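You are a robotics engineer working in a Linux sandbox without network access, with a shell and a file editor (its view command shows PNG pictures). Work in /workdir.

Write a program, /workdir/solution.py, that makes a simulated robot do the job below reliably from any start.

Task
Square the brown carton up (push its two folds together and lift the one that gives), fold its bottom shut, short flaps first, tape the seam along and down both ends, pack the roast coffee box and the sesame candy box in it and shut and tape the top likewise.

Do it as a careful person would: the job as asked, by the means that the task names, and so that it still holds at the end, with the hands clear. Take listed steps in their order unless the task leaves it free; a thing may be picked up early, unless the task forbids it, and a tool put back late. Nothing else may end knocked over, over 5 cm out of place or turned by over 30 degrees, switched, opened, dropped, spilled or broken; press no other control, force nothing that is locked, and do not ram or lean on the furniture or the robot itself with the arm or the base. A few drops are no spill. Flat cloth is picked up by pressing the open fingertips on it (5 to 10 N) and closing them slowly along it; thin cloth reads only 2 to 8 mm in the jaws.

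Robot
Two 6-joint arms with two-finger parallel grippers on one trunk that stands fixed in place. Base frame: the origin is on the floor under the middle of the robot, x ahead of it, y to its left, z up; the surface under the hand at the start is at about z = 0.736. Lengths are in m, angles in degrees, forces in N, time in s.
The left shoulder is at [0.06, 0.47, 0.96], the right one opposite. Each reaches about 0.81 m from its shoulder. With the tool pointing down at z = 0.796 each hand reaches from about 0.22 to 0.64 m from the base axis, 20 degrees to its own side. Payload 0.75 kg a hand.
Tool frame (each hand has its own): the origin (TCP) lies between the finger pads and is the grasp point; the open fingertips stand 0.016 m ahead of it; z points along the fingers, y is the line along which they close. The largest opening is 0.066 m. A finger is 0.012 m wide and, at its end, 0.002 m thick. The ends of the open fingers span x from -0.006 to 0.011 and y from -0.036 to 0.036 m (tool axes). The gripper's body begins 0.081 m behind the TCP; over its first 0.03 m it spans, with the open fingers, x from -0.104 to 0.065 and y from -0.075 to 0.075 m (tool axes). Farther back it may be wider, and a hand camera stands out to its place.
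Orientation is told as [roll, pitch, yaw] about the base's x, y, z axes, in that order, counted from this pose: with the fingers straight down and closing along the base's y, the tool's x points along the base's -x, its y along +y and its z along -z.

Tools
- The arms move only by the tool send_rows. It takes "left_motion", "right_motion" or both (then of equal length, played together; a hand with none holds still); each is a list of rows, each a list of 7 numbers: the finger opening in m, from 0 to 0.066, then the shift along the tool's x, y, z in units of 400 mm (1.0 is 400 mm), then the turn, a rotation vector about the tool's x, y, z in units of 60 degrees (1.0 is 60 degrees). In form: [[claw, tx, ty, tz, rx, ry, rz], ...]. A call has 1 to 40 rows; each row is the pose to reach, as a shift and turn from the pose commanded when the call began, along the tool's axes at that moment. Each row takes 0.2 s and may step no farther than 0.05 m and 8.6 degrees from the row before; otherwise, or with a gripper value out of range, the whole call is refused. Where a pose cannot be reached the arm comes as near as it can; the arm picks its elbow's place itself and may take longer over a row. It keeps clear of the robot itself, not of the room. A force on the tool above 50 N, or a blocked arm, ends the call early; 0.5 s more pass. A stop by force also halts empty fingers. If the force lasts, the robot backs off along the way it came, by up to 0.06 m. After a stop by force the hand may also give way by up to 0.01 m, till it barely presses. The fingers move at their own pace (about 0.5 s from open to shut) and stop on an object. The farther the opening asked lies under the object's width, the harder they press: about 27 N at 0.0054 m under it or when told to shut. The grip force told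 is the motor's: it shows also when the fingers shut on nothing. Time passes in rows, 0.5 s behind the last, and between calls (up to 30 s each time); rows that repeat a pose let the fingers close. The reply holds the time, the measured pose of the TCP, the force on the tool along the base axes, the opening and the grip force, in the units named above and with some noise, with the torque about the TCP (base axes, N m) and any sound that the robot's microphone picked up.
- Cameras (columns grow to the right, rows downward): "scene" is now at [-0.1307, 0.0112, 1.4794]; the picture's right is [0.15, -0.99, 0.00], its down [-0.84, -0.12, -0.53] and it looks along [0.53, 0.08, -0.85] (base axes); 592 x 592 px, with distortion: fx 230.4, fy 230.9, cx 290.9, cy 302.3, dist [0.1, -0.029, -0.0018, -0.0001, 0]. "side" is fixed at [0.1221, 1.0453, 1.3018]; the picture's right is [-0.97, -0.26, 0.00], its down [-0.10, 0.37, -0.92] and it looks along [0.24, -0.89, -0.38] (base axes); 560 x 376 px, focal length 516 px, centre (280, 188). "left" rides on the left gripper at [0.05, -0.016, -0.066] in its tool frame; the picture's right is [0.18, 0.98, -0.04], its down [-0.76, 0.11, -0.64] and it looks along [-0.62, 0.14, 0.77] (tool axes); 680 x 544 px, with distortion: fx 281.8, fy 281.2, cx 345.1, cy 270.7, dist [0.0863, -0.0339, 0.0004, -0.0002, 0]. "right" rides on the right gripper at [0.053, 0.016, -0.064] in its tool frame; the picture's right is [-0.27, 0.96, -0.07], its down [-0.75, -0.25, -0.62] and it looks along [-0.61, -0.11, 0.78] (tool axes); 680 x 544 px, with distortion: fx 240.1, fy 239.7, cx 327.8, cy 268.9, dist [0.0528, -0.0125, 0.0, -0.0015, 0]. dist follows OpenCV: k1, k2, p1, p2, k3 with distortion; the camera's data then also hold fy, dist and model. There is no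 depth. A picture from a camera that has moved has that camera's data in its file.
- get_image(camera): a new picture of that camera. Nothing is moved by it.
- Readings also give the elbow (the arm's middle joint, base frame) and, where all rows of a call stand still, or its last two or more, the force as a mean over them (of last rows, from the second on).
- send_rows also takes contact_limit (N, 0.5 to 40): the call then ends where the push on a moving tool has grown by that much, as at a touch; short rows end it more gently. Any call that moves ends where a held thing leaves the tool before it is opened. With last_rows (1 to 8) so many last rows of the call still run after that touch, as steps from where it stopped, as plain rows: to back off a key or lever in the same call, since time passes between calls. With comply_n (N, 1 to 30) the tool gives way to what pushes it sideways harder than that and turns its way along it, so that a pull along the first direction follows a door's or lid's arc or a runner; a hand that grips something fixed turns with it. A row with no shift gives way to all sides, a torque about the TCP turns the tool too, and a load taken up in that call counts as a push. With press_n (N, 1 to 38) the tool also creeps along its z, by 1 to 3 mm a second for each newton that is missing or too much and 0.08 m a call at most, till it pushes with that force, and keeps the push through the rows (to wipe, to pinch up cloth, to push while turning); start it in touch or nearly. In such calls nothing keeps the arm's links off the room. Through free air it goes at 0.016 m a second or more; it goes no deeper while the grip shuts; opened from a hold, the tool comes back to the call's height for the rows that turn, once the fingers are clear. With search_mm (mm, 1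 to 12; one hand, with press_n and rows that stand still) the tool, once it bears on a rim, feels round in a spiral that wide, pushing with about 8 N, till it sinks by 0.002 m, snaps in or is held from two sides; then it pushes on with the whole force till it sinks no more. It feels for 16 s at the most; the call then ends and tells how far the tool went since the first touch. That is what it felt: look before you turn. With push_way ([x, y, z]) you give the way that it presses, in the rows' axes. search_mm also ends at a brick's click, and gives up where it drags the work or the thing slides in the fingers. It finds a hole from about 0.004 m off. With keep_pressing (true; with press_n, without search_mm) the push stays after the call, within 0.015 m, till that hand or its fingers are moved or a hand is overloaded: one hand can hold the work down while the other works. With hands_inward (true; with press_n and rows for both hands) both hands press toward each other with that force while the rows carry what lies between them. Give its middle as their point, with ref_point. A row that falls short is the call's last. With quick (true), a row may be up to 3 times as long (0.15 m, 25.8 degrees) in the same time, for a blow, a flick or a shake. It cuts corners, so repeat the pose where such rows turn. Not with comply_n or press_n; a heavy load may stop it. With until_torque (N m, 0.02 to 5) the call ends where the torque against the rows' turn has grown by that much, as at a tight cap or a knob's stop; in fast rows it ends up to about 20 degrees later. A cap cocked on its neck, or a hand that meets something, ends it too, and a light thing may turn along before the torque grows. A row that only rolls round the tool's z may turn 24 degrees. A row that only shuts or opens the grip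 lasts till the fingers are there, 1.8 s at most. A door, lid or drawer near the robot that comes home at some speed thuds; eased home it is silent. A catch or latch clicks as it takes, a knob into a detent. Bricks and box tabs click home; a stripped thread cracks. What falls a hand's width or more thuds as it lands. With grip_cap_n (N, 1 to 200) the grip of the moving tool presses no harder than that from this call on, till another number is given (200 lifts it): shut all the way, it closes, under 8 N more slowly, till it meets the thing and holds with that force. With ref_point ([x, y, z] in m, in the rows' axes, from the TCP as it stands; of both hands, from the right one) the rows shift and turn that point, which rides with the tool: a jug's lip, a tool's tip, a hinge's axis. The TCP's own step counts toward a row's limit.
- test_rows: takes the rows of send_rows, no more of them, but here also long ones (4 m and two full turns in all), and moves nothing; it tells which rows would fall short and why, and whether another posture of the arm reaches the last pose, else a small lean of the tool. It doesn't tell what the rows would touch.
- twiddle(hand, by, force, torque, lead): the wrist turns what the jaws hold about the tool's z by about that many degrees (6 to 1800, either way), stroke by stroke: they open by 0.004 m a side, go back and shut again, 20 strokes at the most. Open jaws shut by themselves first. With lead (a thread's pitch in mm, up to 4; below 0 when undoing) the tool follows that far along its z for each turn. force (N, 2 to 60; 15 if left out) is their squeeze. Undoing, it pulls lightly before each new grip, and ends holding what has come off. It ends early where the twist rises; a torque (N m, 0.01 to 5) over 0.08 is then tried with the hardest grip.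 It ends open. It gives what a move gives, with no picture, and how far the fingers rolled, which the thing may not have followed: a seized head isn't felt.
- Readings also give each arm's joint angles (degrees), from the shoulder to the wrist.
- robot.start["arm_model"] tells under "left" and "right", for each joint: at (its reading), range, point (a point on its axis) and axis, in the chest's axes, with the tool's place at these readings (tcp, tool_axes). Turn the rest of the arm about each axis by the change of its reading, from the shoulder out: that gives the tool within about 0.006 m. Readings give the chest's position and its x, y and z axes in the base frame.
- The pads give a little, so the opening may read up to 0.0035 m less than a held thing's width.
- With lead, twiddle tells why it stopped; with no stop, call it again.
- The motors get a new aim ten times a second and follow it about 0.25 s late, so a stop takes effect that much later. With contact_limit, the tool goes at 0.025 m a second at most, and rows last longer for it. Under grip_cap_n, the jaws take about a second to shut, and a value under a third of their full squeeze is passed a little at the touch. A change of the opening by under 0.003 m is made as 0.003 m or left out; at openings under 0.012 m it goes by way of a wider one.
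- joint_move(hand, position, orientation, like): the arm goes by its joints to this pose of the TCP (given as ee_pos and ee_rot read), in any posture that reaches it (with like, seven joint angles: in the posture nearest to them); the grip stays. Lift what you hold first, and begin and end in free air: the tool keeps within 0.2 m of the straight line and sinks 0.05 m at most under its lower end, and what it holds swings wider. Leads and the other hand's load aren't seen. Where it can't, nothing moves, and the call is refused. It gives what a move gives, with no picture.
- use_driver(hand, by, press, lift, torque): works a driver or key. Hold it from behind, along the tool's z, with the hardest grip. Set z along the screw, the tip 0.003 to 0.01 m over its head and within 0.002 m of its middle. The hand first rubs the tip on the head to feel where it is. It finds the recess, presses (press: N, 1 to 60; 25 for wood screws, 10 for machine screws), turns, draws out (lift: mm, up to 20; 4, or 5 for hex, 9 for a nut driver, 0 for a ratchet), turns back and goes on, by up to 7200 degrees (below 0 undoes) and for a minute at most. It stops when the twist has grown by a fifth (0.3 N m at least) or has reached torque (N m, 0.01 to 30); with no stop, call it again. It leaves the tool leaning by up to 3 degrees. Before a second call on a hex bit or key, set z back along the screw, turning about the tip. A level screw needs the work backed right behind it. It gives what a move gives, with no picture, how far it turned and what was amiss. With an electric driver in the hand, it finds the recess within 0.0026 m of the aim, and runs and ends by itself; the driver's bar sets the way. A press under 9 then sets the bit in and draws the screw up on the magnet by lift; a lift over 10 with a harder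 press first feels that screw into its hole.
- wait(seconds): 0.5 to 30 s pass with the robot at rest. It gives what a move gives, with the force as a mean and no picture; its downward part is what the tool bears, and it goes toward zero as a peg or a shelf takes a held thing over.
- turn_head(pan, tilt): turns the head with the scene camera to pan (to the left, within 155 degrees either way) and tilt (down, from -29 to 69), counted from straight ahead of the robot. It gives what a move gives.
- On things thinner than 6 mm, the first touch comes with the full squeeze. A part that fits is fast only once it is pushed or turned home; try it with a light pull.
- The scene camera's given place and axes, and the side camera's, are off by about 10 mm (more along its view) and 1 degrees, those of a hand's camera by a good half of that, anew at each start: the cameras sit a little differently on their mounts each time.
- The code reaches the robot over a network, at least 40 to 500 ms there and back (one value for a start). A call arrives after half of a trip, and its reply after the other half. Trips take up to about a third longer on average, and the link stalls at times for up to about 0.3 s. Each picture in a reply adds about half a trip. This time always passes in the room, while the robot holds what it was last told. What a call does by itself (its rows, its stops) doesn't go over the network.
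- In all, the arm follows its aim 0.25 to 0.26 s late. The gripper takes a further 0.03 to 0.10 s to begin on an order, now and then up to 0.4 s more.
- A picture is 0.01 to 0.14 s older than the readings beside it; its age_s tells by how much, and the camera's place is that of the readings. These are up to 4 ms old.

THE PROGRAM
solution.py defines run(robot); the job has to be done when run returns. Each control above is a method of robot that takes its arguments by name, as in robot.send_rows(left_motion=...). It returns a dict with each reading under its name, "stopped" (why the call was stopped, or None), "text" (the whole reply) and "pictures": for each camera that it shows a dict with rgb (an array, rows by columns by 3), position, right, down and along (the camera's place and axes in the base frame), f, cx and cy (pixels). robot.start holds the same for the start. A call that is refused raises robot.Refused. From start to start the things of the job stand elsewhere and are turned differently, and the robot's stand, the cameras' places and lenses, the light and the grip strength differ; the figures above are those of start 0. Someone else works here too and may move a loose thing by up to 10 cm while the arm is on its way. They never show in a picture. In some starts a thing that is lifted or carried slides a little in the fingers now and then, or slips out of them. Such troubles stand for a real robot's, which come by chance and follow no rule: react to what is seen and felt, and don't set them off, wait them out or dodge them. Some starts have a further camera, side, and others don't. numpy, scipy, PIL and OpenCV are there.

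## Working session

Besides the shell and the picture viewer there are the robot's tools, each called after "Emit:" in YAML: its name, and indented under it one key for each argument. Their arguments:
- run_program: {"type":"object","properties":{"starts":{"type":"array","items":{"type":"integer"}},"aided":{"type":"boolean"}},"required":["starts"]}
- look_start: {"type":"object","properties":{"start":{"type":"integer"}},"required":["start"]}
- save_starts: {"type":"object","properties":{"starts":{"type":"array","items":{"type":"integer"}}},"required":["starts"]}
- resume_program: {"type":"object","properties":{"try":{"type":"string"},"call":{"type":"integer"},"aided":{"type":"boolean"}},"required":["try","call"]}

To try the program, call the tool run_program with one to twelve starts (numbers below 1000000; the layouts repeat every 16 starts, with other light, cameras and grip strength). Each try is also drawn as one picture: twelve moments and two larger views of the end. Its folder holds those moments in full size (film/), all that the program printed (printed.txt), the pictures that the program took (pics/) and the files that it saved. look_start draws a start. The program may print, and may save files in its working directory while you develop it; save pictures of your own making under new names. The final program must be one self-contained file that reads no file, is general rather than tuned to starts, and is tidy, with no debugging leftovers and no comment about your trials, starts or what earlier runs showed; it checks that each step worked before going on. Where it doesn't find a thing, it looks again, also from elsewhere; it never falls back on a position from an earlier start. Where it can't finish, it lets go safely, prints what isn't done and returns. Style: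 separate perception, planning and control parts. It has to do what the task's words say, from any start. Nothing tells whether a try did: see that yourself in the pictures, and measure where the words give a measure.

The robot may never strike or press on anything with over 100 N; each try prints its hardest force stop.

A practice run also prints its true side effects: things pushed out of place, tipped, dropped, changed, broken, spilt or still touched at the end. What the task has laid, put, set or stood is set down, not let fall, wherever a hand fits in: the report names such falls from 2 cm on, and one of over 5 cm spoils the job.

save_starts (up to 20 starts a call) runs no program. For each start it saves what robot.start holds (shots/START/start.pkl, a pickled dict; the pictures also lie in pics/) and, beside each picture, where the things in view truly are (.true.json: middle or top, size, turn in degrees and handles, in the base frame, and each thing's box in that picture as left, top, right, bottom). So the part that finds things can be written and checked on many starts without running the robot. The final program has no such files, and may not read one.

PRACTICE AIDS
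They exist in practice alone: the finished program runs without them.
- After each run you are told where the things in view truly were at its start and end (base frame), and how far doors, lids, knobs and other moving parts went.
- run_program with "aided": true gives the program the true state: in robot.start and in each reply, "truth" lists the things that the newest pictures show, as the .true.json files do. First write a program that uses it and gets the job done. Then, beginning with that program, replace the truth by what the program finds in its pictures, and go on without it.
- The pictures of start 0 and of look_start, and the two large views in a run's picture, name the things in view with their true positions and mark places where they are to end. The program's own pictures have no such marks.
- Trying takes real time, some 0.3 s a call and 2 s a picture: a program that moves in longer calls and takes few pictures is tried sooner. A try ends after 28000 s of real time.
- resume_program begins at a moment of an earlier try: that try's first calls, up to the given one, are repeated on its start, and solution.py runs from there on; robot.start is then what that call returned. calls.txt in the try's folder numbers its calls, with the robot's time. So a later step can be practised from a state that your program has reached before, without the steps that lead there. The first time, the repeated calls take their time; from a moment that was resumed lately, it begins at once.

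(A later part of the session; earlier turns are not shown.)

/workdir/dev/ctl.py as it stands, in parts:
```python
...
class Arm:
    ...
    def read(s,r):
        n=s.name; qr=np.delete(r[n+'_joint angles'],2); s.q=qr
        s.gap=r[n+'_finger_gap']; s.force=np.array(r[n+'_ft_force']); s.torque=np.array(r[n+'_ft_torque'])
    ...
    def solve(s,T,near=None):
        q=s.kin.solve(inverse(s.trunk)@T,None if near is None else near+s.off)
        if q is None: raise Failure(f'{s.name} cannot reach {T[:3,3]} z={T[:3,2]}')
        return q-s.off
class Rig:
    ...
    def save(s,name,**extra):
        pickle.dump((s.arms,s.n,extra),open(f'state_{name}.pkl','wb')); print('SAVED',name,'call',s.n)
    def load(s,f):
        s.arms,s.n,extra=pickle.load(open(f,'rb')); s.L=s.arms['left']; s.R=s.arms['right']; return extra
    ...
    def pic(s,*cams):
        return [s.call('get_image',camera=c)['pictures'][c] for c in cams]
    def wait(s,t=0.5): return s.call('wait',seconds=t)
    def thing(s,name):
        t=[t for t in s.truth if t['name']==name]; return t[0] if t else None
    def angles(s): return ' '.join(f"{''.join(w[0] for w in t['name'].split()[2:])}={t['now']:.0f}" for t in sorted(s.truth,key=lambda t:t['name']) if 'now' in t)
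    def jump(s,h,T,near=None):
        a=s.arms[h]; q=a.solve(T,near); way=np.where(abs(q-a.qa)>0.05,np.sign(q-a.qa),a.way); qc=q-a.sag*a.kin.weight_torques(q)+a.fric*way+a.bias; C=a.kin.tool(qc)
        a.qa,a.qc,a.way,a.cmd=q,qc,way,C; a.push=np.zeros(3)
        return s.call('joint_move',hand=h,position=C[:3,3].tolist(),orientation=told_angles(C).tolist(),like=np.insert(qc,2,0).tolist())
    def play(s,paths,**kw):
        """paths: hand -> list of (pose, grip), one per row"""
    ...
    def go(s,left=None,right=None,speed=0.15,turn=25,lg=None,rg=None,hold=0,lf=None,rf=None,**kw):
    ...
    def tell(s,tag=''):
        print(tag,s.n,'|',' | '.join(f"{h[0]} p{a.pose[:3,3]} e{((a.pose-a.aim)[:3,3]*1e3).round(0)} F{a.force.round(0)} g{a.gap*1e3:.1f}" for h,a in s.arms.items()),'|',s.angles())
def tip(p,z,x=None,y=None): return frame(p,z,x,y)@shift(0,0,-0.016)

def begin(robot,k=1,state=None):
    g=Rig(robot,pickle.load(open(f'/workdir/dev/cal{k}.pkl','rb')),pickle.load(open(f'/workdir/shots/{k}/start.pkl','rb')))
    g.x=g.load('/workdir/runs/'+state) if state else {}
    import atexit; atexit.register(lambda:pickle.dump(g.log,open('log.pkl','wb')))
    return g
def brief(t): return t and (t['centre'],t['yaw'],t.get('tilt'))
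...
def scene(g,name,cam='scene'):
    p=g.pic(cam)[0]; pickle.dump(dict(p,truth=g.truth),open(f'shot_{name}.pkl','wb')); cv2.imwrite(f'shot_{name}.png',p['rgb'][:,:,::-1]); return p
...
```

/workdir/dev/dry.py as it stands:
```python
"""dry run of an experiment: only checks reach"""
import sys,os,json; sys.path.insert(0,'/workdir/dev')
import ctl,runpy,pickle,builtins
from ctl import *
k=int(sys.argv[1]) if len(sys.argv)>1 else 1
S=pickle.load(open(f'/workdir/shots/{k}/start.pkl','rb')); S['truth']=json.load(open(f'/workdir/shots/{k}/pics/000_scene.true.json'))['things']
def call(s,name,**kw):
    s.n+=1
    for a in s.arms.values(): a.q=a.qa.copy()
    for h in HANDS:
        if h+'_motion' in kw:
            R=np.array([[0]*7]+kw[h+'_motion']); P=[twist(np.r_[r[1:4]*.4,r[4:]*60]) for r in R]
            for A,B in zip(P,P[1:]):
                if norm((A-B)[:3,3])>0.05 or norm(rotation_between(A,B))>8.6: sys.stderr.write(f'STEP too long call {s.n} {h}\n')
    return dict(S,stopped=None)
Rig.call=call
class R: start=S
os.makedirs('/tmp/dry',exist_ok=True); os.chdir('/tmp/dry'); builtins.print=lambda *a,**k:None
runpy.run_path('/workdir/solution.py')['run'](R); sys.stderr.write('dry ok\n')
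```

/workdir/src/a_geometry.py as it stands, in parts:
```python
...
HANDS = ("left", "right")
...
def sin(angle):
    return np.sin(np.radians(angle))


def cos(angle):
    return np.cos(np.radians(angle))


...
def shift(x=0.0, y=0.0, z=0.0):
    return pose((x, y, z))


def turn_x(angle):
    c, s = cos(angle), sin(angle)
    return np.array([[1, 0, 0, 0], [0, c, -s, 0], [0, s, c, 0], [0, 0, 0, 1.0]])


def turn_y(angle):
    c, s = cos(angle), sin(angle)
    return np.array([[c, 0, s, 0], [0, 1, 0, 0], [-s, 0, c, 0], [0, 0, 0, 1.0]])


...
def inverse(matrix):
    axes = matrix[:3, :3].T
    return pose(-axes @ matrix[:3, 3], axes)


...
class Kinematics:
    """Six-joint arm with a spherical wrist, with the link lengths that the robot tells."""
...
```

View /workdir/view/a.png

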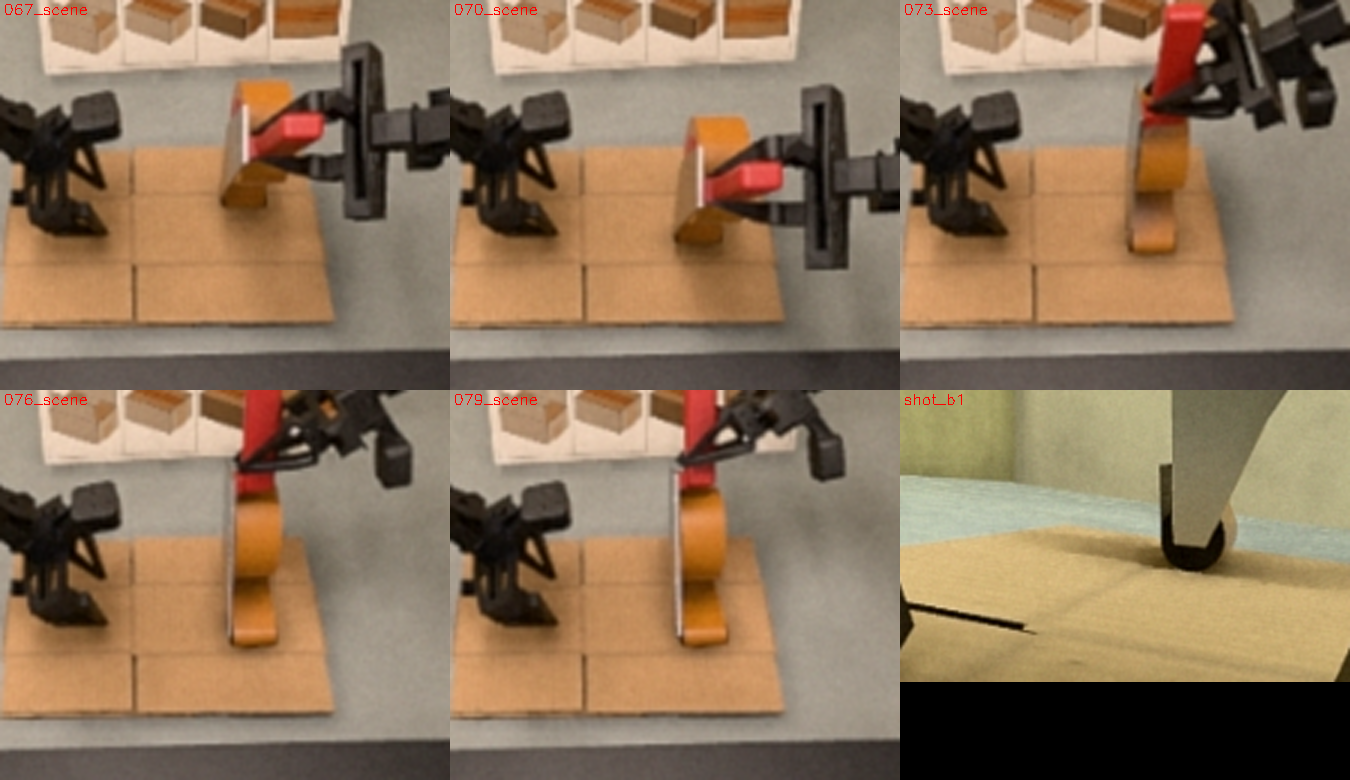

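```bash
cd /workdir
cat > solution.py <<'EOF'
import sys; sys.path.insert(0,'/workdir/dev')
from ctl import *
def run(robot):
    g=begin(robot,1,'011_start1/state_flat.pkl'); zt=0.7427; C=g.x['G']@shift(-0.075); u=C[:3,0]
    def K(s,x,z,t): return C@tip((x,0,z),(-s*sin(t),0,-cos(t)),x=Y)@shift(-0.0025)
    def A(th,d=0,t=38): return K(1,0.11+0.15*cos(th)+0.0016+d,0.004+0.15*sin(th)-0.0012,t)
    def st(tag): g.pic('scene'); g.tell(tag); print('    ',brief(g.thing('brown carton')))
    g.go(shift(0,0,0.05)@g.L.aim,shift(0,0,0.05)@g.R.aim)
    g.jump('left',K(-1,-0.13,0.08,38)); g.jump('right',K(1,0.28,0.08,38))
    g.go(K(-1,-0.125,0.003,38),A(2,0.012),speed=0.06); g.go(lg=0,rg=0,hold=2); g.tell('beside')
    g.go(K(-1,-0.1116,0.003,38),A(2),speed=0.03)
    g.go(lf=5*u,rf=-5*u); g.go(right=shift(0,0,0.012)@A(2),speed=0.03); st('5N')
    for F in(8,11,14,17,20,24):
        g.go(lf=F*u,rf=-F*u); g.tell(f'{F}N')
        if g.thing('brown carton back wall')['now']<176: break
    g.go(K(-1,-0.1116,0.004,44),[A(t) for t in(20,30,40)],speed=0.04,lf=4*u,rf=-4*u); st('40')
    g.go(right=[A(th,0,t) for th,t in((50,48),(60,58),(70,68),(80,78),(88,85))],speed=0.05,lf=1*u,rf=-1*u); st('88')
    g.save('88',C=C)
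    g.go(K(-1,-0.135,0.005,44),speed=0.02,lf=0*u); st('left off')
    g.wait(3); st('waited')
EOF
python3 dev/dry.py 2>&1 | tail -3
```

```text
dry ok
```

Emit:
resume_program:
  try: "runs/011_start1"
  call: 18
  aided: true

```text
start 1: the program ran to its end; ended at 64 s after 20 calls; force stops 0; side effects: gift carton right is still touched; gift carton back is still touched; gift carton left is still touched; picture: runs/017_start1/film.png
truly, at the start (base frame, m): brown carton middle [0.355, -0.009, 0.745], turned -109.0 degrees; roast coffee box middle [0.574, 0.076, 0.774], turned 138.0 degrees; brown carton inside top [0.313, 0.005, 0.821], turned -109.0 degrees; sesame candy box middle [0.395, 0.201, 0.764], turned 95.0 degrees; brown carton back wall middle [0.307, -0.152, 0.754], turned to 178.0 degrees (shut 90.0, open 0.0); brown carton back top flap middle [0.392, -0.18, 0.754], turned to 0.0 degrees (shut 90.0, open 0.0); brown carton back bottom flap middle [0.223, -0.123, 0.754], turned to 0.0 degrees (shut 90.0, open 0.0); brown carton front top flap middle [0.439, -0.038, 0.745], turned to 0.0 degrees (shut 90.0, open 0.0); brown carton left wall middle [0.366, 0.024, 0.751], turned to 2.0 degrees (shut 90.0, open 0.0); brown carton front bottom flap middle [0.271, 0.019, 0.745], turned to 0.0 degrees (shut 90.0, open 0.0); brown carton left top flap middle [0.447, -0.003, 0.751], turned to 0.0 degrees (shut 90.0, open 0.0); brown carton left bottom flap middle [0.286, 0.051, 0.751], turned to 0.0 degrees (shut 90.0, open 0.0); red tape gun middle [0.488, -0.407, 0.772], turned 14.0 degrees
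truly, at the end (base frame, m): brown carton middle [0.378, 0.056, 0.745], turned -91.0 degrees; roast coffee box middle [0.499, 0.419, 0.774], turned 138.0 degrees; brown carton inside top [0.333, 0.057, 0.822], turned -91.0 degrees; sesame candy box middle [0.356, 0.47, 0.764], turned 95.0 degrees; brown carton left wall middle [0.379, 0.152, 0.82], turned to 77.3 degrees (shut 90.0, open 0.0); brown carton right wall middle [0.376, -0.072, 0.821], turned to 77.3 degrees (shut 90.0, open 0.0); brown carton left bottom flap middle [0.294, 0.153, 0.82], turned to 0.0 degrees (shut 90.0, open 0.0); brown carton left top flap middle [0.464, 0.151, 0.82], turned to 0.0 degrees (shut 90.0, open 0.0); brown carton right bottom flap middle [0.291, -0.071, 0.821], turned to -0.0 degrees (shut 90.0, open 0.0); brown carton right top flap middle [0.461, -0.073, 0.821], turned to -0.0 degrees (shut 90.0, open 0.0); brown carton back wall middle [0.377, 0.024, 0.896], turned to 102.7 degrees (shut 90.0, open 0.0); brown carton front bottom flap middle [0.289, 0.057, 0.745], turned to 0.0 degrees (shut 90.0, open 0.0); brown carton back bottom flap middle [0.288, 0.025, 0.896], turned to 0.0 degrees (shut 90.0, open 0.0); brown carton front top flap middle [0.466, 0.055, 0.745], turned to 0.0 degrees (shut 90.0, open 0.0); brown carton back top flap middle [0.466, 0.023, 0.896], turned to 0.0 degrees (shut 90.0, open 0.0); red tape gun middle [0.488, -0.407, 0.772], turned 14.0 degrees
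truly, parts that move: brown carton back wall turns from 90 (shut) to 0 (open) degrees: 178 at the start, 94.2 to 178 on the way, 102.7 at the end; brown carton back top flap turns from 90 (shut) to 0 (open) degrees: 0 at the start, 0 to 0 on the way, 0 at the end; brown carton back bottom flap turns from 90 (shut) to 0 (open) degrees: 0 at the start, 0 to 0 on the way, 0 at the end; brown carton front top flap turns from 90 (shut) to 0 (open) degrees: 0 at the start, 0 to 0 on the way, 0 at the end; brown carton left wall turns from 90 (shut) to 0 (open) degrees: 2 at the start, 2 to 85.8 on the way, 77.3 at the end; brown carton front bottom flap turns from 90 (shut) to 0 (open) degrees: 0 at the start, 0 to 0 on the way, 0 at the end; brown carton left top flap turns from 90 (shut) to 0 (open) degrees: 0 at the start, 0 to 0 on the way, 0 at the end; brown carton left bottom flap turns from 90 (shut) to 0 (open) degrees: 0 at the start, 0 to 0 on the way, 0 at the end
beside 23 | l p[0.38  0.165 0.759] e[ 3. -0.  1.] F[-4.  2.  4.] g0.0 | r p[ 0.372 -0.253  0.764] e[ 3. -0.  1.] F[-2. -0.  2.] g0.0 | bbf=0 btf=0 bw=178 fbf=0 ftf=0 lbf=0 ltf=0 lw=2
5N 27 | l p[0.378 0.152 0.759] e[ 1. -1.  0.] F[-4.  7.  3.] g0.0 | r p[ 0.37  -0.24   0.775] e[ 0.  0. -0.] F[ 4. -3. -5.] g0.0 | bbf=0 btf=0 bw=178 fbf=0 ftf=0 lbf=0 ltf=0 lw=2
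     ([0.376, 0.03, 0.748], -91.0, 2)
8N 28 | l p[0.378 0.152 0.759] e[ 1. -1.  0.] F[-4. 10.  2.] g0.0 | r p[ 0.37  -0.24   0.777] e[0. 0. 1.] F[ 5. -8. -0.] g0.0 | bbf=0 btf=0 bw=178 fbf=0 ftf=0 lbf=0 ltf=0 lw=2
11N 29 | l p[0.378 0.151 0.759] e[ 1. -2.  1.] F[-3. 12.  3.] g0.0 | r p[ 0.369 -0.24   0.776] e[-1.  0.  1.] F[ -0. -10.  -0.] g0.0 | bbf=0 btf=0 bw=178 fbf=0 ftf=0 lbf=0 ltf=0 lw=2
14N 30 | l p[0.378 0.151 0.759] e[ 1. -1.  0.] F[-4. 19.  5.] g0.0 | r p[ 0.369 -0.239  0.776] e[-1.  1.  1.] F[  2. -15.  -0.] g0.0 | bbf=0 btf=0 bw=173 fbf=0 ftf=0 lbf=0 ltf=0 lw=7
40 32 | l p[0.381 0.159 0.758] e[ 4.  5. -0.] F[1. 5. 2.] g0.0 | r p[ 0.374 -0.207  0.858] e[ 4. -2.  3.] F[-1. -6. -2.] g0.0 | bbf=0 btf=0 bw=148 fbf=0 ftf=0 lbf=0 ltf=0 lw=32 rbf=-0
     ([0.381, 0.037, 0.751], -91.0, 3)
88 34 | l p[0.381 0.158 0.758] e[ 4.  4. -0.] F[2. 2. 2.] g0.0 | r p[ 0.375 -0.104  0.9  ] e[ 3. -2.  3.] F[-4. -5.  5.] g0.0 | bbf=0 btf=0 bw=94 fbf=0 ftf=0 lbf=0 ltf=0 lw=86 rbf=-0 rtf=-0
     ([0.381, 0.035, 0.745], -91.0, 0)
SAVED 88 call 34
left off 36 | l p[0.376 0.179 0.757] e[-1.  2. -2.] F[ 4. -2. -6.] g0.0 | r p[ 0.374 -0.103  0.898] e[ 2. -1.  1.] F[-3. -4.  3.] g0.0 | bbf=0 btf=0 bw=102 fbf=0 ftf=0 lbf=0 ltf=0 lw=78 rbf=-0 rtf=-0
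     ([0.377, 0.056, 0.746], -91.0, 0)
waited 38 | l p[0.377 0.18  0.758] e[ 0.  3. -1.] F[ 4. -1. -6.] g0.0 | r p[ 0.374 -0.103  0.898] e[ 2. -1.  1.] F[-4. -4.  1.] g0.0 | bbf=0 btf=0 bw=103 fbf=0 ftf=0 lbf=0 ltf=0 lw=77 rbf=-0 rtf=-0
     ([0.378, 0.056, 0.745], -91.0, 0)
```

```bash
cd /workdir
cat > solution.py <<'EOF'
import sys; sys.path.insert(0,'/workdir/dev')
from ctl import *
def run(robot):
    g=begin(robot,1,'017_start1/state_88.pkl'); zt=0.7427; C=g.x['C']; u=C[:3,0]
    def K(s,x,z,t): return C@tip((x,0,z),(-s*sin(t),0,-cos(t)),x=Y)@shift(-0.0025)
    def st(tag): scene(g,tag); g.tell(tag); print('    ',brief(g.thing('brown carton')))
    g.go([K(-1,-0.12,0.012,45),K(-1,-0.12,0.04,60),K(-1,-0.118,0.09,90)],K(1,0.113,0.145,90),speed=0.04,lf=0*u,rf=0*u); st('up')
    g.go(lg=0.066,hold=3); st('lopen')
    g.play({'right':[(K(1,0.112,0.145-0.033*k/6,90),0.066*k/6,0*u) for k in range(2,7)]}); g.go(right=K(1,0.112,0.09,90),speed=0.04); st('ropen')
    g.go(K(-1,-0.114,0.09,90),K(1,0.114,0.09,90),lf=8*u,rf=-8*u); st('clamp')
    g.save('clamp',C=C)
    M=C@shift(0,0,0.079); HL=inverse(M)@g.L.aim; HR=inverse(M)@g.R.aim
    W=[shift(0,0,0.09)@M@turn_x(-a) for a in(0,30,60,90)]
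    g.go([w@HL for w in W],[w@HR for w in W],speed=0.08); st('turned')
    w=shift(0,0,0.048)@M@turn_x(-90); g.go(w@HL,w@HR,speed=0.04); st('down')
    g.save('stand',C=C,M=w)
    g.go(lf=0*u,rf=0*u); st('relax')
    g.go(w@HL@shift(0,0,-0.04),w@HR@shift(0,0,-0.04),speed=0.03); st('free'); g.wait(5); st('waited'); scene(g,'side','side')
EOF
python3 dev/dry.py 2>&1 | tail -3
```

```text
(no output)
```

```bash
cd /workdir && python3 dev/dry.py; echo $?
```

```text
1
```

```bash
cd /workdir && sed -i "s/builtins.print=lambda \*a,\*\*k:None/sys.stdout=open(os.devnull,'w')/" dev/dry.py; python3 dev/dry.py 2>&1 | grep -v '\^' | tail -12
```

```text
Traceback (most recent call last):
  File "/workdir/dev/dry.py", line 19, in <module>
    runpy.run_path('/workdir/solution.py')['run'](R); sys.stderr.write('dry ok\n')
  File "/workdir/solution.py", line 14, in run
    g.go([w@HL for w in W],[w@HR for w in W],speed=0.08); st('turned')
  File "/workdir/dev/ctl.py", line 86, in go
    return s.play({h:p+[p[-1]]*hold for h,p in P.items()},**kw)
  File "/workdir/dev/ctl.py", line 55, in play
    q2=a.solve(T,q); way=np.clip(way+(q2-q)/0.15,-1,1); q=q2
  File "/workdir/dev/ctl.py", line 23, in solve
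    if q is None: raise Failure(f'{s.name} cannot reach {T[:3,3]} z={T[:3,2]}')
a_geometry.Failure: left cannot reach [0.388 0.161 0.919] z=[-0.017 -1.    -0.   ]
```

```bash
cd /workdir && cat > /tmp/k.py <<'EOF'
import sys; sys.path.insert(0,'/workdir/dev')
from ctl import *
S=pickle.load(open('/workdir/shots/1/start.pkl','rb')); K={h:Kinematics(S['arm_model'][h],S['chest position']) for h in HANDS}
EOF
cat > /tmp/a.py <<'EOF'
exec(open('/tmp/k.py').read())
for z in(0.83,0.92):
  for y in(0.114,0.16):
    for t in (90,70,40):
      print(z,y,t,[ (n,None if (q:=K['left'].solve(tip((0.39,y,z),(0,-sin(t),-cos(t)),x=x))) is None else q[3:].round().tolist()) for n,x in(('far',X),('down',-Z),('near',-X),('up',Z))])
EOF
python3 /tmp/a.py
```

```text
0.83 0.114 90 [('far', [112.0, 83.0, 107.0]), ('down', [112.0, 83.0, -163.0]), ('near', [112.0, 83.0, -73.0]), ('up', [112.0, 83.0, 17.0])]
0.83 0.114 70 [('far', [103.0, 61.0, 119.0]), ('down', [103.0, 61.0, -151.0]), ('near', [103.0, 61.0, -61.0]), ('up', [103.0, 61.0, 29.0])]
0.83 0.114 40 [('far', [61.0, 38.0, 166.0]), ('down', [61.0, 38.0, -104.0]), ('near', [61.0, 38.0, -14.0]), ('up', [61.0, 38.0, 76.0])]
0.83 0.16 90 [('far', [105.0, 86.0, 105.0]), ('down', [105.0, 86.0, -165.0]), ('near', [105.0, 86.0, -75.0]), ('up', [105.0, 86.0, 15.0])]
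0.83 0.16 70 [('far', [97.0, 64.0, 117.0]), ('down', [97.0, 64.0, -153.0]), ('near', [97.0, 64.0, -63.0]), ('up', [97.0, 64.0, 27.0])]
0.83 0.16 40 [('far', [62.0, 40.0, 159.0]), ('down', [62.0, 40.0, -111.0]), ('near', [62.0, 40.0, -21.0]), ('up', [62.0, 40.0, 69.0])]
0.92 0.114 90 [('far', [110.0, 79.0, 117.0]), ('down', [110.0, 79.0, -153.0]), ('near', [110.0, 79.0, -63.0]), ('up', [110.0, 79.0, 27.0])]
0.92 0.114 70 [('far', [95.0, 59.0, 135.0]), ('down', [95.0, 59.0, -135.0]), ('near', [95.0, 59.0, -45.0]), ('up', [95.0, 59.0, 45.0])]
0.92 0.114 40 [('far', None), ('down', [48.0, 47.0, -86.0]), ('near', [48.0, 47.0, 4.0]), ('up', [48.0, 47.0, 94.0])]
0.92 0.16 90 [('far', [104.0, 83.0, 116.0]), ('down', [104.0, 83.0, -154.0]), ('near', [104.0, 83.0, -64.0]), ('up', [104.0, 83.0, 26.0])]
0.92 0.16 70 [('far', [90.0, 63.0, 133.0]), ('down', [90.0, 63.0, -137.0]), ('near', [90.0, 63.0, -47.0]), ('up', [90.0, 63.0, 43.0])]
0.92 0.16 40 [('far', None), ('down', [49.0, 49.0, -93.0]), ('near', [49.0, 49.0, -3.0]), ('up', [49.0, 49.0, 87.0])]
```

```bash
cd /workdir
cat > solution.py <<'EOF'
import sys; sys.path.insert(0,'/workdir/dev')
from ctl import *
def run(robot):
    g=begin(robot,1,'011_start1/state_flat.pkl'); zt=0.7427; C=g.x['G']@shift(-0.075); u=C[:3,0]
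    def K(s,x,z,t): return C@tip((x,0,z),(-s*sin(t),0,-cos(t)),x=-Y)@shift(-0.0025)
    def A(th,d=0,t=38): return K(1,0.11+0.15*cos(th)+0.0016+d,0.004+0.15*sin(th)-0.0012,t)
    def st(tag): scene(g,tag); g.tell(tag); print('    ',brief(g.thing('brown carton')))
    g.go(shift(0,0,0.05)@g.L.aim,shift(0,0,0.05)@g.R.aim)
    g.jump('left',K(-1,-0.13,0.08,38)); g.jump('right',K(1,0.28,0.08,38))
    g.go(K(-1,-0.125,0.003,38),A(2,0.012),speed=0.06,lg=0,rg=0)
    g.go(K(-1,-0.1116,0.003,38),A(2),speed=0.03)
    g.go(lf=5*u,rf=-5*u); g.go(right=shift(0,0,0.012)@A(2),speed=0.03); st('5N')
    for F in(8,11,14,17,20,24):
        g.go(lf=F*u,rf=-F*u)
        if g.thing('brown carton back wall')['now']<176: break
    g.tell(f'{F}N')
    g.go(K(-1,-0.1116,0.004,44),[A(t) for t in(20,30,40)],speed=0.04,lf=6*u,rf=-6*u)
    g.go(right=[A(th,0,t) for th,t in((50,48),(60,58),(70,68),(80,78),(88,85))],speed=0.05,lf=1*u,rf=-1*u); st('88')
    g.save('88',C=C)
    g.go([K(-1,-0.12,0.012,45),K(-1,-0.12,0.04,60),K(-1,-0.118,0.09,90)],K(1,0.113,0.15,90),speed=0.04,lf=0*u,rf=0*u); st('up')
    g.go(lg=0.066,hold=3); st('lopen')
    g.play({'right':[(K(1,0.114,0.145-0.033*k/6,90),0.066*k/6,0*u) for k in range(2,7)]}); g.go(right=K(1,0.114,0.09,90),speed=0.04); st('ropen')
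    g.go(K(-1,-0.114,0.09,90),K(1,0.114,0.09,90),lf=8*u,rf=-8*u); st('clamp')
    g.save('clamp',C=C)
    M=C@shift(0,0,0.079); HL=inverse(M)@g.L.aim; HR=inverse(M)@g.R.aim
    W=[shift(0,0,0.09)@M@turn_x(-a) for a in(0,30,60,90)]
    g.go([w@HL for w in W],[w@HR for w in W],speed=0.08); st('turned')
    w=shift(0,0,0.048)@M@turn_x(-90); g.go(w@HL,w@HR,speed=0.04); st('down')
    g.save('stand',C=C,M=w)
    g.go(lf=0*u,rf=0*u)
    g.go(w@HL@shift(0,0,-0.04),w@HR@shift(0,0,-0.04),speed=0.03); st('free'); g.wait(5); st('waited'); scene(g,'side','side')
EOF
python3 dev/dry.py 2>&1 | tail -3
```

```text
dry ok
```

Emit:
resume_program:
  try: "runs/011_start1"
  call: 18
  aided: true

```text
start 1: the program ran to its end; ended at 80 s after 32 calls; force stops 1, the hardest at 54 N; side effects: gift carton is still touched; gift carton left is still touched; gift carton front bottom is still touched; gift carton left bottom is still touched; picture: runs/018_start1/film.png
truly, at the start (base frame, m): brown carton middle [0.355, -0.009, 0.745], turned -109.0 degrees; roast coffee box middle [0.574, 0.076, 0.774], turned 138.0 degrees; brown carton inside top [0.313, 0.005, 0.821], turned -109.0 degrees; sesame candy box middle [0.395, 0.201, 0.764], turned 95.0 degrees; brown carton back wall middle [0.307, -0.152, 0.754], turned to 178.0 degrees (shut 90.0, open 0.0); brown carton back top flap middle [0.392, -0.18, 0.754], turned to 0.0 degrees (shut 90.0, open 0.0); brown carton back bottom flap middle [0.223, -0.123, 0.754], turned to 0.0 degrees (shut 90.0, open 0.0); brown carton front top flap middle [0.439, -0.038, 0.745], turned to 0.0 degrees (shut 90.0, open 0.0); brown carton left wall middle [0.366, 0.024, 0.751], turned to 2.0 degrees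 (shut 90.0, open 0.0); brown carton front bottom flap middle [0.271, 0.019, 0.745], turned to 0.0 degrees (shut 90.0, open 0.0); brown carton left top flap middle [0.447, -0.003, 0.751], turned to 0.0 degrees (shut 90.0, open 0.0); brown carton left bottom flap middle [0.286, 0.051, 0.751], turned to 0.0 degrees (shut 90.0, open 0.0); red tape gun middle [0.488, -0.407, 0.772], turned 14.0 degrees
truly, at the end (base frame, m): brown carton middle [0.383, 0.077, 0.907], turned -113.0 degrees; roast coffee box middle [0.499, 0.419, 0.774], turned 138.0 degrees; sesame candy box middle [0.356, 0.47, 0.764], turned 95.0 degrees; brown carton right top flap middle [0.403, -0.088, 0.916], turned to 1.6 degrees (shut 90.0, open 0.0); brown carton left bottom flap middle [0.5, 0.175, 0.922], turned to -0.2 degrees (shut 90.0, open 0.0); brown carton front bottom flap middle [0.395, 0.128, 0.979], turned to -2.2 degrees (shut 90.0, open 0.0); brown carton left wall middle [0.487, 0.126, 0.853], turned to 81.7 degrees (shut 90.0, open 0.0); brown carton back top flap middle [0.505, -0.042, 0.859], turned to 0.4 degrees (shut 90.0, open 0.0); brown carton right wall middle [0.415, -0.04, 0.985], turned to 81.7 degrees (shut 90.0, open 0.0); brown carton front top flap middle [0.372, 0.025, 0.836], turned to 3.2 degrees (shut 90.0, open 0.0); brown carton left top flap middle [0.473, 0.077, 0.785], turned to 1.4 degrees (shut 90.0, open 0.0); brown carton back wall middle [0.519, 0.008, 0.93], turned to 98.3 degrees (shut 90.0, open 0.0); brown carton back bottom flap middle [0.532, 0.059, 1.002], turned to 0.0 degrees (shut 90.0, open 0.0); brown carton right bottom flap middle [0.428, 0.008, 1.053], turned to -0.0 degrees (shut 90.0, open 0.0); red tape gun middle [0.488, -0.407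, 0.772], turned 14.0 degrees; carton leaflet middle [0.757, -0.111, 0.876], turned -88.0 degrees
truly, parts that move: brown carton back wall turns from 90 (shut) to 0 (open) degrees: 178 at the start, 71.6 to 178 on the way, 98.3 at the end; brown carton back top flap turns from 90 (shut) to 0 (open) degrees: 0 at the start, 0 to 0.4 on the way, 0.4 at the end; brown carton back bottom flap turns from 90 (shut) to 0 (open) degrees: 0 at the start, 0 to 0 on the way, 0 at the end; brown carton front top flap turns from 90 (shut) to 0 (open) degrees: 0 at the start, 0 to 12.9 on the way, 3.2 at the end; brown carton left wall turns from 90 (shut) to 0 (open) degrees: 2 at the start, 2 to 108.4 on the way, 81.7 at the end; brown carton front bottom flap turns from 90 (shut) to 0 (open) degrees: 0 at the start, -2.2 to 0 on the way, -2.2 at the end; brown carton left top flap turns from 90 (shut) to 0 (open) degrees: 0 at the start, 0 to 1.4 on the way, 1.4 at the end; brown carton left bottom flap turns from 90 (shut) to 0 (open) degrees: 0 at the start, -0.9 to 0 on the way, -0.2 at the end
.24   0.777] e[1. 0. 2.] F[  1. -12.  -5.] g0.0 | bbf=0 btf=0 bw=176 fbf=0 ftf=0 lbf=0 ltf=0 lw=4
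88 31 | l p[0.383 0.156 0.757] e[ 1.  3. -1.] F[1. 2. 2.] g0.0 | r p[ 0.38  -0.105  0.899] e[ 3. -3.  2.] F[-3. -4.  4.] g0.0 | bbf=0 btf=0 bw=94 fbf=0 ftf=0 lbf=0 ltf=0 lw=86 rbf=-0 rtf=-0
     ([0.378, 0.033, 0.745], -91.0, 0)
SAVED 88 call 31
up 33 | l p[0.383 0.166 0.831] e[ 1.  1. -2.] F[-3.  3.  2.] g0.0 | r p[ 0.382 -0.101  0.895] e[ 5. -3.  2.] F[-2. -4.  4.] g0.0 | bbf=0 btf=0 bw=79 fbf=0 ftf=0 lbf=0 ltf=0 lw=101 rbf=-0
     ([0.378, 0.048, 0.786], -91.0, 22)
lopen 35 | l p[0.384 0.166 0.832] e[ 2.  2. -1.] F[-3.  2.  1.] g65.7 | r p[ 0.382 -0.101  0.894] e[ 5. -3.  1.] F[-2. -3.  3.] g0.0 | bbf=0 btf=0 bw=76 fbf=0 ftf=0 lbf=0 ltf=0 lw=104 rbf=-0 rw=104
     ([0.379, 0.056, 0.805], -91.0, 32)
  ! 36 {'stopped': 'stopped in row 5 (right hand): the force on the tool passed its limit at 54 N (the readings are from after the stop); the commanded pose is now the measured one'}
ropen 38 | l p[0.386 0.169 0.832] e[ 2.  2. -0.] F[ 0.  3. -2.] g65.4 | r p[ 0.388 -0.102  0.861] e[11. -3. 28.] F[ -8. -12.  22.] g66.0 | bbf=0 btf=0 bw=86 fbf=-0 ftf=0 lbf=0 ltf=0 lw=94 rbf=-0 rw=94
     ([0.384, 0.06, 0.803], -90.0, 32)
clamp 40 | l p[0.387 0.164 0.837] e[5. 3. 4.] F[-2. 11. -1.] g66.0 | r p[ 0.389 -0.1    0.862] e[12. -1. 30.] F[ -7. -16.  22.] g66.0 | bbf=0 btf=0 bw=83 fbf=-0 ftf=0 lbf=0 ltf=0 lw=97 rbf=-0 rw=97
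     ([0.384, 0.058, 0.806], -90.0, 34)
SAVED clamp call 40
turned 42 | l p[0.385 0.15  0.923] e[ -5. -11.  14.] F[-2.  1.  5.] g65.7 | r p[ 0.378 -0.088  0.916] e[-8. 11.  7.] F[-5. -3.  2.] g65.7 | bbf=0 btf=0 bw=76 fbf=-0 ftf=2 lbf=-1 ltf=0 lw=104 rbf=-0 rtf=-0 rw=104
     ([0.341, 0.063, 0.869], -139.0, 82)
down 44 | l p[0.396 0.148 0.917] e[  5. -13.  50.] F[-7.  4. 32.] g66.0 | r p[ 0.378 -0.089  0.874] e[-8. 11.  7.] F[-4. -3.  5.] g65.7 | bbf=0 btf=0 bw=76 fbf=-1 ftf=13 lbf=-1 ltf=0 lw=104 rbf=-0 rtf=-1 rw=104
     ([0.342, 0.067, 0.87], -141.0, 89)
SAVED stand call 44
free 47 | l p[0.395 0.2   0.883] e[ 4. -1. 16.] F[ 2. -1.  2.] g65.7 | r p[ 0.388 -0.138  0.872] e[3. 1. 5.] F[ 4.  2. -5.] g65.7 | bbf=0 btf=0 bw=98 fbf=-2 ftf=4 lbf=-0 ltf=1 lw=82 rbf=-0 rtf=2 rw=82
     ([0.369, 0.084, 0.905], -123.0, 81)
waited 49 | l p[0.395 0.2   0.883] e[ 4. -1. 16.] F[ 3. -1.  2.] g65.7 | r p[ 0.388 -0.138  0.872] e[3. 1. 5.] F[ 4.  2. -4.] g65.7 | bbf=0 btf=0 bw=98 fbf=-2 ftf=3 lbf=-0 ltf=1 lw=82 rbf=-0 rtf=2 rw=82
     ([0.383, 0.077, 0.907], -113.0, 86)
```

```bash
cd /workdir
cat > solution.py <<'EOF'
import sys; sys.path.insert(0,'/workdir/dev')
from ctl import *
def run(robot):
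    g=begin(robot,1,'018_start1/state_88.pkl'); zt=0.7427; C=g.x['C']; u=C[:3,0]
    def K(s,x,z,t): return C@tip((x,0,z),(-s*sin(t),0,-cos(t)),x=-Y)@shift(-0.0025)
    def A(th,d=0,t=45): return K(1,0.11+0.15*cos(th)+0.0016+d,0.004+0.15*sin(th)+0.001,t)
    def st(tag): g.pic('scene'); print(tag,g.n,g.angles(),brief(g.thing('brown carton')),g.R.force.round(0))
    g.go(right=A(92),rf=-6*Z,speed=0.04); st('pressed')
    g.go([K(-1,-0.14,0.01,44),K(-1,-0.3,0.08,50)],speed=0.08,lf=0*u); st('left off')
    g.save('pressed',C=C)
    for top in(110,130,150):
        g.go(right=[A(t) for t in range(100,top+1,10)],speed=0.06,rf=-3*Z); st(f'top{top}')
        for t in range(top-10,75,-10):
            g.go(right=shift(0,0,0.0)@A(t),speed=0.06,rf=0*Z); print('  ',t,g.thing('brown carton left wall')['now'],brief(g.thing('brown carton')))
            if g.thing('brown carton left wall')['now']>t+12: g.wait(10); st('stays'); return
        g.go(right=A(90),speed=0.06,rf=-4*Z)
EOF
python3 dev/dry.py 2>&1 | tail -3
```

```text
dry ok
```

Emit:
resume_program:
  try: "runs/018_start1"
  call: 31
  aided: true

```text
start 1: the program ran to its end; ended at 89 s after 28 calls; force stops 0; side effects: none; picture: runs/019_start1/film.png
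truly, at the start (base frame, m): brown carton middle [0.355, -0.009, 0.745], turned -109.0 degrees; roast coffee box middle [0.574, 0.076, 0.774], turned 138.0 degrees; brown carton inside top [0.313, 0.005, 0.821], turned -109.0 degrees; sesame candy box middle [0.395, 0.201, 0.764], turned 95.0 degrees; brown carton back wall middle [0.307, -0.152, 0.754], turned to 178.0 degrees (shut 90.0, open 0.0); brown carton back top flap middle [0.392, -0.18, 0.754], turned to 0.0 degrees (shut 90.0, open 0.0); brown carton back bottom flap middle [0.223, -0.123, 0.754], turned to 0.0 degrees (shut 90.0, open 0.0); brown carton front top flap middle [0.439, -0.038, 0.745], turned to 0.0 degrees (shut 90.0, open 0.0); brown carton left wall middle [0.366, 0.024, 0.751], turned to 2.0 degrees (shut 90.0, open 0.0); brown carton front bottom flap middle [0.271, 0.019, 0.745], turned to 0.0 degrees (shut 90.0, open 0.0); brown carton left top flap middle [0.447, -0.003, 0.751], turned to 0.0 degrees (shut 90.0, open 0.0); brown carton left bottom flap middle [0.286, 0.051, 0.751], turned to 0.0 degrees (shut 90.0, open 0.0); red tape gun middle [0.488, -0.407, 0.772], turned 14.0 degrees
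truly, at the end (base frame, m): brown carton middle [0.381, 0.146, 0.745], turned -91.0 degrees; roast coffee box middle [0.499, 0.419, 0.774], turned 138.0 degrees; brown carton inside top [0.337, 0.147, 0.821], turned -91.0 degrees; sesame candy box middle [0.356, 0.47, 0.764], turned 95.0 degrees; brown carton back wall middle [0.379, 0.012, 0.816], turned to 153.4 degrees (shut 90.0, open 0.0); brown carton right wall middle [0.378, -0.032, 0.778], turned to 26.6 degrees (shut 90.0, open 0.0); brown carton right bottom flap middle [0.293, -0.03, 0.778], turned to -0.0 degrees (shut 90.0, open 0.0); brown carton back bottom flap middle [0.29, 0.014, 0.816], turned to 0.0 degrees (shut 90.0, open 0.0); brown carton left wall middle [0.382, 0.19, 0.782], turned to 26.6 degrees (shut 90.0, open 0.0); brown carton back top flap middle [0.468, 0.011, 0.816], turned to 0.0 degrees (shut 90.0, open 0.0); brown carton left top flap middle [0.467, 0.188, 0.782], turned to 0.0 degrees (shut 90.0, open 0.0); brown carton left bottom flap middle [0.297, 0.192, 0.782], turned to 0.0 degrees (shut 90.0, open 0.0); brown carton front top flap middle [0.47, 0.145, 0.745], turned to 0.0 degrees (shut 90.0, open 0.0); brown carton front bottom flap middle [0.292, 0.148, 0.745], turned to 0.0 degrees (shut 90.0, open 0.0); red tape gun middle [0.488, -0.407, 0.772], turned 14.0 degrees; carton leaflet middle [0.757, -0.111, 0.876], turned -88.0 degrees
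truly, parts that move: brown carton back wall turns from 90 (shut) to 0 (open) degrees: 178 at the start, 75 to 178 on the way, 153.4 at the end; brown carton back top flap turns from 90 (shut) to 0 (open) degrees: 0 at the start, 0 to 0 on the way, 0 at the end; brown carton back bottom flap turns from 90 (shut) to 0 (open) degrees: 0 at the start, 0 to 0 on the way, 0 at the end; brown carton front top flap turns from 90 (shut) to 0 (open) degrees: 0 at the start, 0 to 0 on the way, 0 at the end; brown carton left wall turns from 90 (shut) to 0 (open) degrees: 2 at the start, 2 to 105 on the way, 26.6 at the end; brown carton front bottom flap turns from 90 (shut) to 0 (open) degrees: 0 at the start, 0 to 0 on the way, 0 at the end; brown carton left top flap turns from 90 (shut) to 0 (open) degrees: 0 at the start, 0 to 0 on the way, 0 at the end; brown carton left bottom flap turns from 90 (shut) to 0 (open) degrees: 0 at the start, 0 to 0 on the way, 0 at the end
pressed 33 bbf=0 btf=0 bw=89 fbf=0 ftf=0 lbf=0 ltf=0 lw=91 rbf=-0 rtf=-0 ([0.378, 0.033, 0.746], -91.0, 0) [-1. -3.  4.]
left off 35 bbf=0 btf=0 bw=90 fbf=0 ftf=0 lbf=0 ltf=0 lw=90 rbf=-0 rtf=-0 ([0.378, 0.033, 0.745], -91.0, 0) [-0. -3.  3.]
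SAVED pressed call 35
top110 37 bbf=0 btf=0 bw=75 fbf=0 ftf=0 lbf=0 ltf=0 lw=105 rbf=-0 rtf=-0 rw=105 ([0.378, 0.044, 0.745], -91.0, 0) [-3. -3.  6.]
   100 71.4 ([0.38, 0.103, 0.745], -91.0, 0)
   90 46.0 ([0.381, 0.113, 0.745], -91.0, 0)
   80 46.0 ([0.381, 0.113, 0.745], -91.0, 0)
top130 43 bbf=0 btf=0 bw=136 fbf=0 ftf=0 lbf=0 ltf=0 lw=44 rbf=-0 ([0.381, 0.116, 0.745], -91.0, 0) [-5. -6.  1.]
   120 44.1 ([0.381, 0.116, 0.745], -91.0, 0)
   110 44.1 ([0.381, 0.116, 0.745], -91.0, 0)
   100 44.1 ([0.381, 0.116, 0.745], -91.0, 0)
   90 44.1 ([0.381, 0.116, 0.745], -91.0, 0)
   80 44.1 ([0.381, 0.116, 0.745], -91.0, 0)
top150 51 bbf=0 btf=0 bw=155 fbf=0 ftf=0 lbf=0 ltf=0 lw=25 rbf=-0 ([0.381, 0.146, 0.745], -91.0, 0) [-4. -6.  2.]
   140 26.6 ([0.381, 0.146, 0.745], -91.0, 0)
   130 26.6 ([0.381, 0.146, 0.745], -91.0, 0)
   120 26.6 ([0.381, 0.146, 0.745], -91.0, 0)
   110 26.6 ([0.381, 0.146, 0.745], -91.0, 0)
   100 26.6 ([0.381, 0.146, 0.745], -91.0, 0)
   90 26.6 ([0.381, 0.146, 0.745], -91.0, 0)
   80 26.6 ([0.381, 0.146, 0.745], -91.0, 0)
```

```bash
cd /workdir
cat > solution.py <<'EOF'
import sys; sys.path.insert(0,'/workdir/dev')
from ctl import *
def run(robot):
    g=begin(robot,1,'011_start1/state_flat.pkl'); zt=0.7427; C=g.x['G']@shift(-0.075); u=C[:3,0]; v0=-0.02
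    def K(s,x,z,t): return C@tip((x,v0,z),(-s*sin(t),0,-cos(t)),x=-Y)@shift(-0.0025)
    def A(th,d=0,t=38): return K(1,0.11+0.15*cos(th)+0.0016+d,0.004+0.15*sin(th)-0.0012,t)
    def st(tag): scene(g,tag); print(tag,g.n,g.angles(),brief(g.thing('brown carton')))
    g.go(shift(0,0,0.05)@g.L.aim,shift(0,0,0.05)@g.R.aim)
    g.jump('left',K(-1,-0.13,0.08,38)); g.jump('right',K(1,0.28,0.08,38))
    g.go(K(-1,-0.125,0.003,38),A(2,0.012),speed=0.06,lg=0,rg=0)
    g.go(K(-1,-0.1116,0.003,38),A(2),speed=0.03)
    g.go(lf=5*u,rf=-5*u); g.go(right=shift(0,0,0.02)@A(2),speed=0.03)
    for F in(8,11,14,17,20,24):
        g.go(lf=F*u,rf=-F*u)
        if g.thing('brown carton back wall')['now']<176: break
    print(F)
    D=lambda th:np.sqrt(0.0709+0.066*cos(th))
    def hold(s,th,z,t,roll,slope=0,extra=0):
        M=C@shift(0.06,0,z)@turn_y(-slope)@turn_x(-roll)
        return M@tip((s*(D(th)/2+0.002+extra),v0,0),(-s*sin(t),0,-cos(t)),x=-Y)@shift(-0.0025)
    def both(W,**k): g.go([hold(-1,*w) for w in W],[hold(1,*w) for w in W],**k)
    g.go(right=[A(t) for t in(20,30)],speed=0.04,lf=3*u,rf=-3*u); st('30')
    both([(45,0.075,50,0),(55,0.09,70,0),(60,0.1,90,0)],speed=0.05,lf=1*u,rf=-1*u); st('air')
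    for r in(30,60,90):
        both([(60+a/3,0.033*sin(60+a/3)/D(60+a/3)*cos(a)+0.127*sin(a)+0.008,90,a) for a in(r-20,r-10,r)],speed=0.05); st(f'roll{r}')
    both([(90,0.126,90,90)],speed=0.03); st('down'); g.save('stand',C=C)
    for top in(90,120,140,155):
        both([(top,0.126,90,90)],speed=0.04); st(f'top{top}')
        both([(top-70,0.126,90,90)],speed=0.03); st(f'free{top}')
        g.wait(5); print(g.angles())
EOF
python3 dev/dry.py 2>&1 | tail -3
```

```text
dry ok
```

Emit:
resume_program:
  try: "runs/011_start1"
  call: 18
  aided: true

```text
start 1: the program ran to its end; ended at 105 s after 42 calls; force stops 0; side effects: none; picture: runs/020_start1/film.png
truly, at the start (base frame, m): brown carton middle [0.355, -0.009, 0.745], turned -109.0 degrees; roast coffee box middle [0.574, 0.076, 0.774], turned 138.0 degrees; brown carton inside top [0.313, 0.005, 0.821], turned -109.0 degrees; sesame candy box middle [0.395, 0.201, 0.764], turned 95.0 degrees; brown carton back wall middle [0.307, -0.152, 0.754], turned to 178.0 degrees (shut 90.0, open 0.0); brown carton back top flap middle [0.392, -0.18, 0.754], turned to 0.0 degrees (shut 90.0, open 0.0); brown carton back bottom flap middle [0.223, -0.123, 0.754], turned to 0.0 degrees (shut 90.0, open 0.0); brown carton front top flap middle [0.439, -0.038, 0.745], turned to 0.0 degrees (shut 90.0, open 0.0); brown carton left wall middle [0.366, 0.024, 0.751], turned to 2.0 degrees (shut 90.0, open 0.0); brown carton front bottom flap middle [0.271, 0.019, 0.745], turned to 0.0 degrees (shut 90.0, open 0.0); brown carton left top flap middle [0.447, -0.003, 0.751], turned to 0.0 degrees (shut 90.0, open 0.0); brown carton left bottom flap middle [0.286, 0.051, 0.751], turned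 to 0.0 degrees (shut 90.0, open 0.0); red tape gun middle [0.488, -0.407, 0.772], turned 14.0 degrees
truly, at the end (base frame, m): brown carton middle [0.424, 0.028, 0.745], turned -94.0 degrees; roast coffee box middle [0.499, 0.419, 0.774], turned 138.0 degrees; brown carton inside top [0.38, 0.031, 0.821], turned -94.0 degrees; sesame candy box middle [0.356, 0.47, 0.764], turned 95.0 degrees; brown carton back wall middle [0.415, -0.1, 0.827], turned to 148.6 degrees (shut 90.0, open 0.0); brown carton left bottom flap middle [0.343, 0.081, 0.787], turned to -0.2 degrees (shut 90.0, open 0.0); brown carton right wall middle [0.412, -0.147, 0.784], turned to 31.4 degrees (shut 90.0, open 0.0); brown carton back bottom flap middle [0.326, -0.093, 0.827], turned to 0.0 degrees (shut 90.0, open 0.0); brown carton right bottom flap middle [0.327, -0.14, 0.784], turned to 0.3 degrees (shut 90.0, open 0.0); brown carton left wall middle [0.428, 0.075, 0.787], turned to 31.4 degrees (shut 90.0, open 0.0); brown carton back top flap middle [0.504, -0.106, 0.827], turned to 0.0 degrees (shut 90.0, open 0.0); brown carton front bottom flap middle [0.336, 0.035, 0.745], turned to 0.2 degrees (shut 90.0, open 0.0); brown carton left top flap middle [0.512, 0.069, 0.787], turned to 0.2 degrees (shut 90.0, open 0.0); brown carton front top flap middle [0.513, 0.022, 0.745], turned to 0.9 degrees (shut 90.0, open 0.0); red tape gun middle [0.488, -0.407, 0.772], turned 14.0 degrees; carton leaflet middle [0.757, -0.111, 0.876], turned -88.0 degrees
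truly, parts that move: brown carton back wall turns from 90 (shut) to 0 (open) degrees: 178 at the start, 92.9 to 178 on the way, 148.6 at the end; brown carton back top flap turns from 90 (shut) to 0 (open) degrees: 0 at the start, 0 to 0 on the way, 0 at the end; brown carton back bottom flap turns from 90 (shut) to 0 (open) degrees: 0 at the start, 0 to 0 on the way, 0 at the end; brown carton front top flap turns from 90 (shut) to 0 (open) degrees: 0 at the start, 0 to 2.7 on the way, 0.9 at the end; brown carton left wall turns from 90 (shut) to 0 (open) degrees: 2 at the start, 2 to 87.1 on the way, 31.4 at the end; brown carton front bottom flap turns from 90 (shut) to 0 (open) degrees: 0 at the start, 0 to 0.2 on the way, 0.2 at the end; brown carton left top flap turns from 90 (shut) to 0 (open) degrees: 0 at the start, 0 to 0.2 on the way, 0.2 at the end; brown carton left bottom flap turns from 90 (shut) to 0 (open) degrees: 0 at the start, -0.6 to 0 on the way, -0.2 at the end
14
30 30 bbf=0 btf=0 bw=168 fbf=0 ftf=0 lbf=0 ltf=0 lw=12 rbf=-0 ([0.38, 0.034, 0.758], -90.0, 7)
air 32 bbf=0 btf=0 bw=123 fbf=0 ftf=0 lbf=0 ltf=0 lw=57 rbf=-0 rw=57 ([0.384, 0.034, 0.793], -92.0, 23)
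roll30 34 bbf=0 btf=0 bw=118 fbf=0 ftf=1 lbf=-0 ltf=0 lw=62 rbf=0 rtf=-0 rw=62 ([0.386, 0.03, 0.842], -103.0, 37)
roll60 36 bbf=0 btf=0 bw=105 fbf=0 ftf=3 lbf=-1 ltf=0 lw=75 rbf=0 rtf=-0 rw=75 ([0.381, 0.023, 0.857], -109.0, 44)
roll90 38 bbf=0 btf=0 bw=94 fbf=0 ftf=2 lbf=-0 ltf=0 lw=86 rbf=0 rtf=0 rw=86 ([0.42, 0.015, 0.822], -98.0, 34)
down 40 bbf=0 btf=0 bw=93 fbf=0 ftf=2 lbf=-0 ltf=0 lw=87 rbf=0 rtf=0 rw=87 ([0.425, 0.015, 0.816], -96.0, 34)
SAVED stand call 40
top90 42 bbf=0 btf=0 bw=93 fbf=0 ftf=2 lbf=-0 ltf=0 lw=87 rbf=0 rtf=0 rw=87 ([0.425, 0.015, 0.816], -96.0, 34)
free90 44 bbf=0 btf=0 bw=150 fbf=0 ftf=1 lbf=-0 ltf=0 lw=30 rbf=0 ([0.421, 0.015, 0.745], -94.0, 0)
bbf=0 btf=0 bw=150 fbf=0 ftf=1 lbf=-0 ltf=0 lw=30 rbf=0
top120 47 bbf=0 btf=0 bw=150 fbf=0 ftf=1 lbf=-0 ltf=0 lw=30 rbf=0 ([0.421, 0.015, 0.745], -94.0, 0)
free120 49 bbf=0 btf=0 bw=150 fbf=0 ftf=1 lbf=-0 ltf=0 lw=30 rbf=0 ([0.421, 0.015, 0.745], -94.0, 0)
bbf=0 btf=0 bw=150 fbf=0 ftf=1 lbf=-0 ltf=0 lw=30 rbf=0
top140 52 bbf=0 btf=0 bw=150 fbf=0 ftf=1 lbf=-0 ltf=0 lw=30 rbf=0 ([0.421, 0.015, 0.745], -94.0, 0)
free140 54 bbf=0 btf=0 bw=150 fbf=0 ftf=1 lbf=-0 ltf=0 lw=30 rbf=0 ([0.421, 0.015, 0.745], -94.0, 0)
bbf=0 btf=0 bw=150 fbf=0 ftf=1 lbf=-0 ltf=0 lw=30 rbf=0
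top155 57 bbf=0 btf=0 bw=149 fbf=0 ftf=1 lbf=-0 ltf=0 lw=31 rbf=0 ([0.424, 0.028, 0.745], -94.0, 0)
free155 59 bbf=0 btf=0 bw=149 fbf=0 ftf=1 lbf=-0 ltf=0 lw=31 rbf=0 ([0.424, 0.028, 0.745], -94.0, 0)
bbf=0 btf=0 bw=149 fbf=0 ftf=1 lbf=-0 ltf=0 lw=31 rbf=0
```

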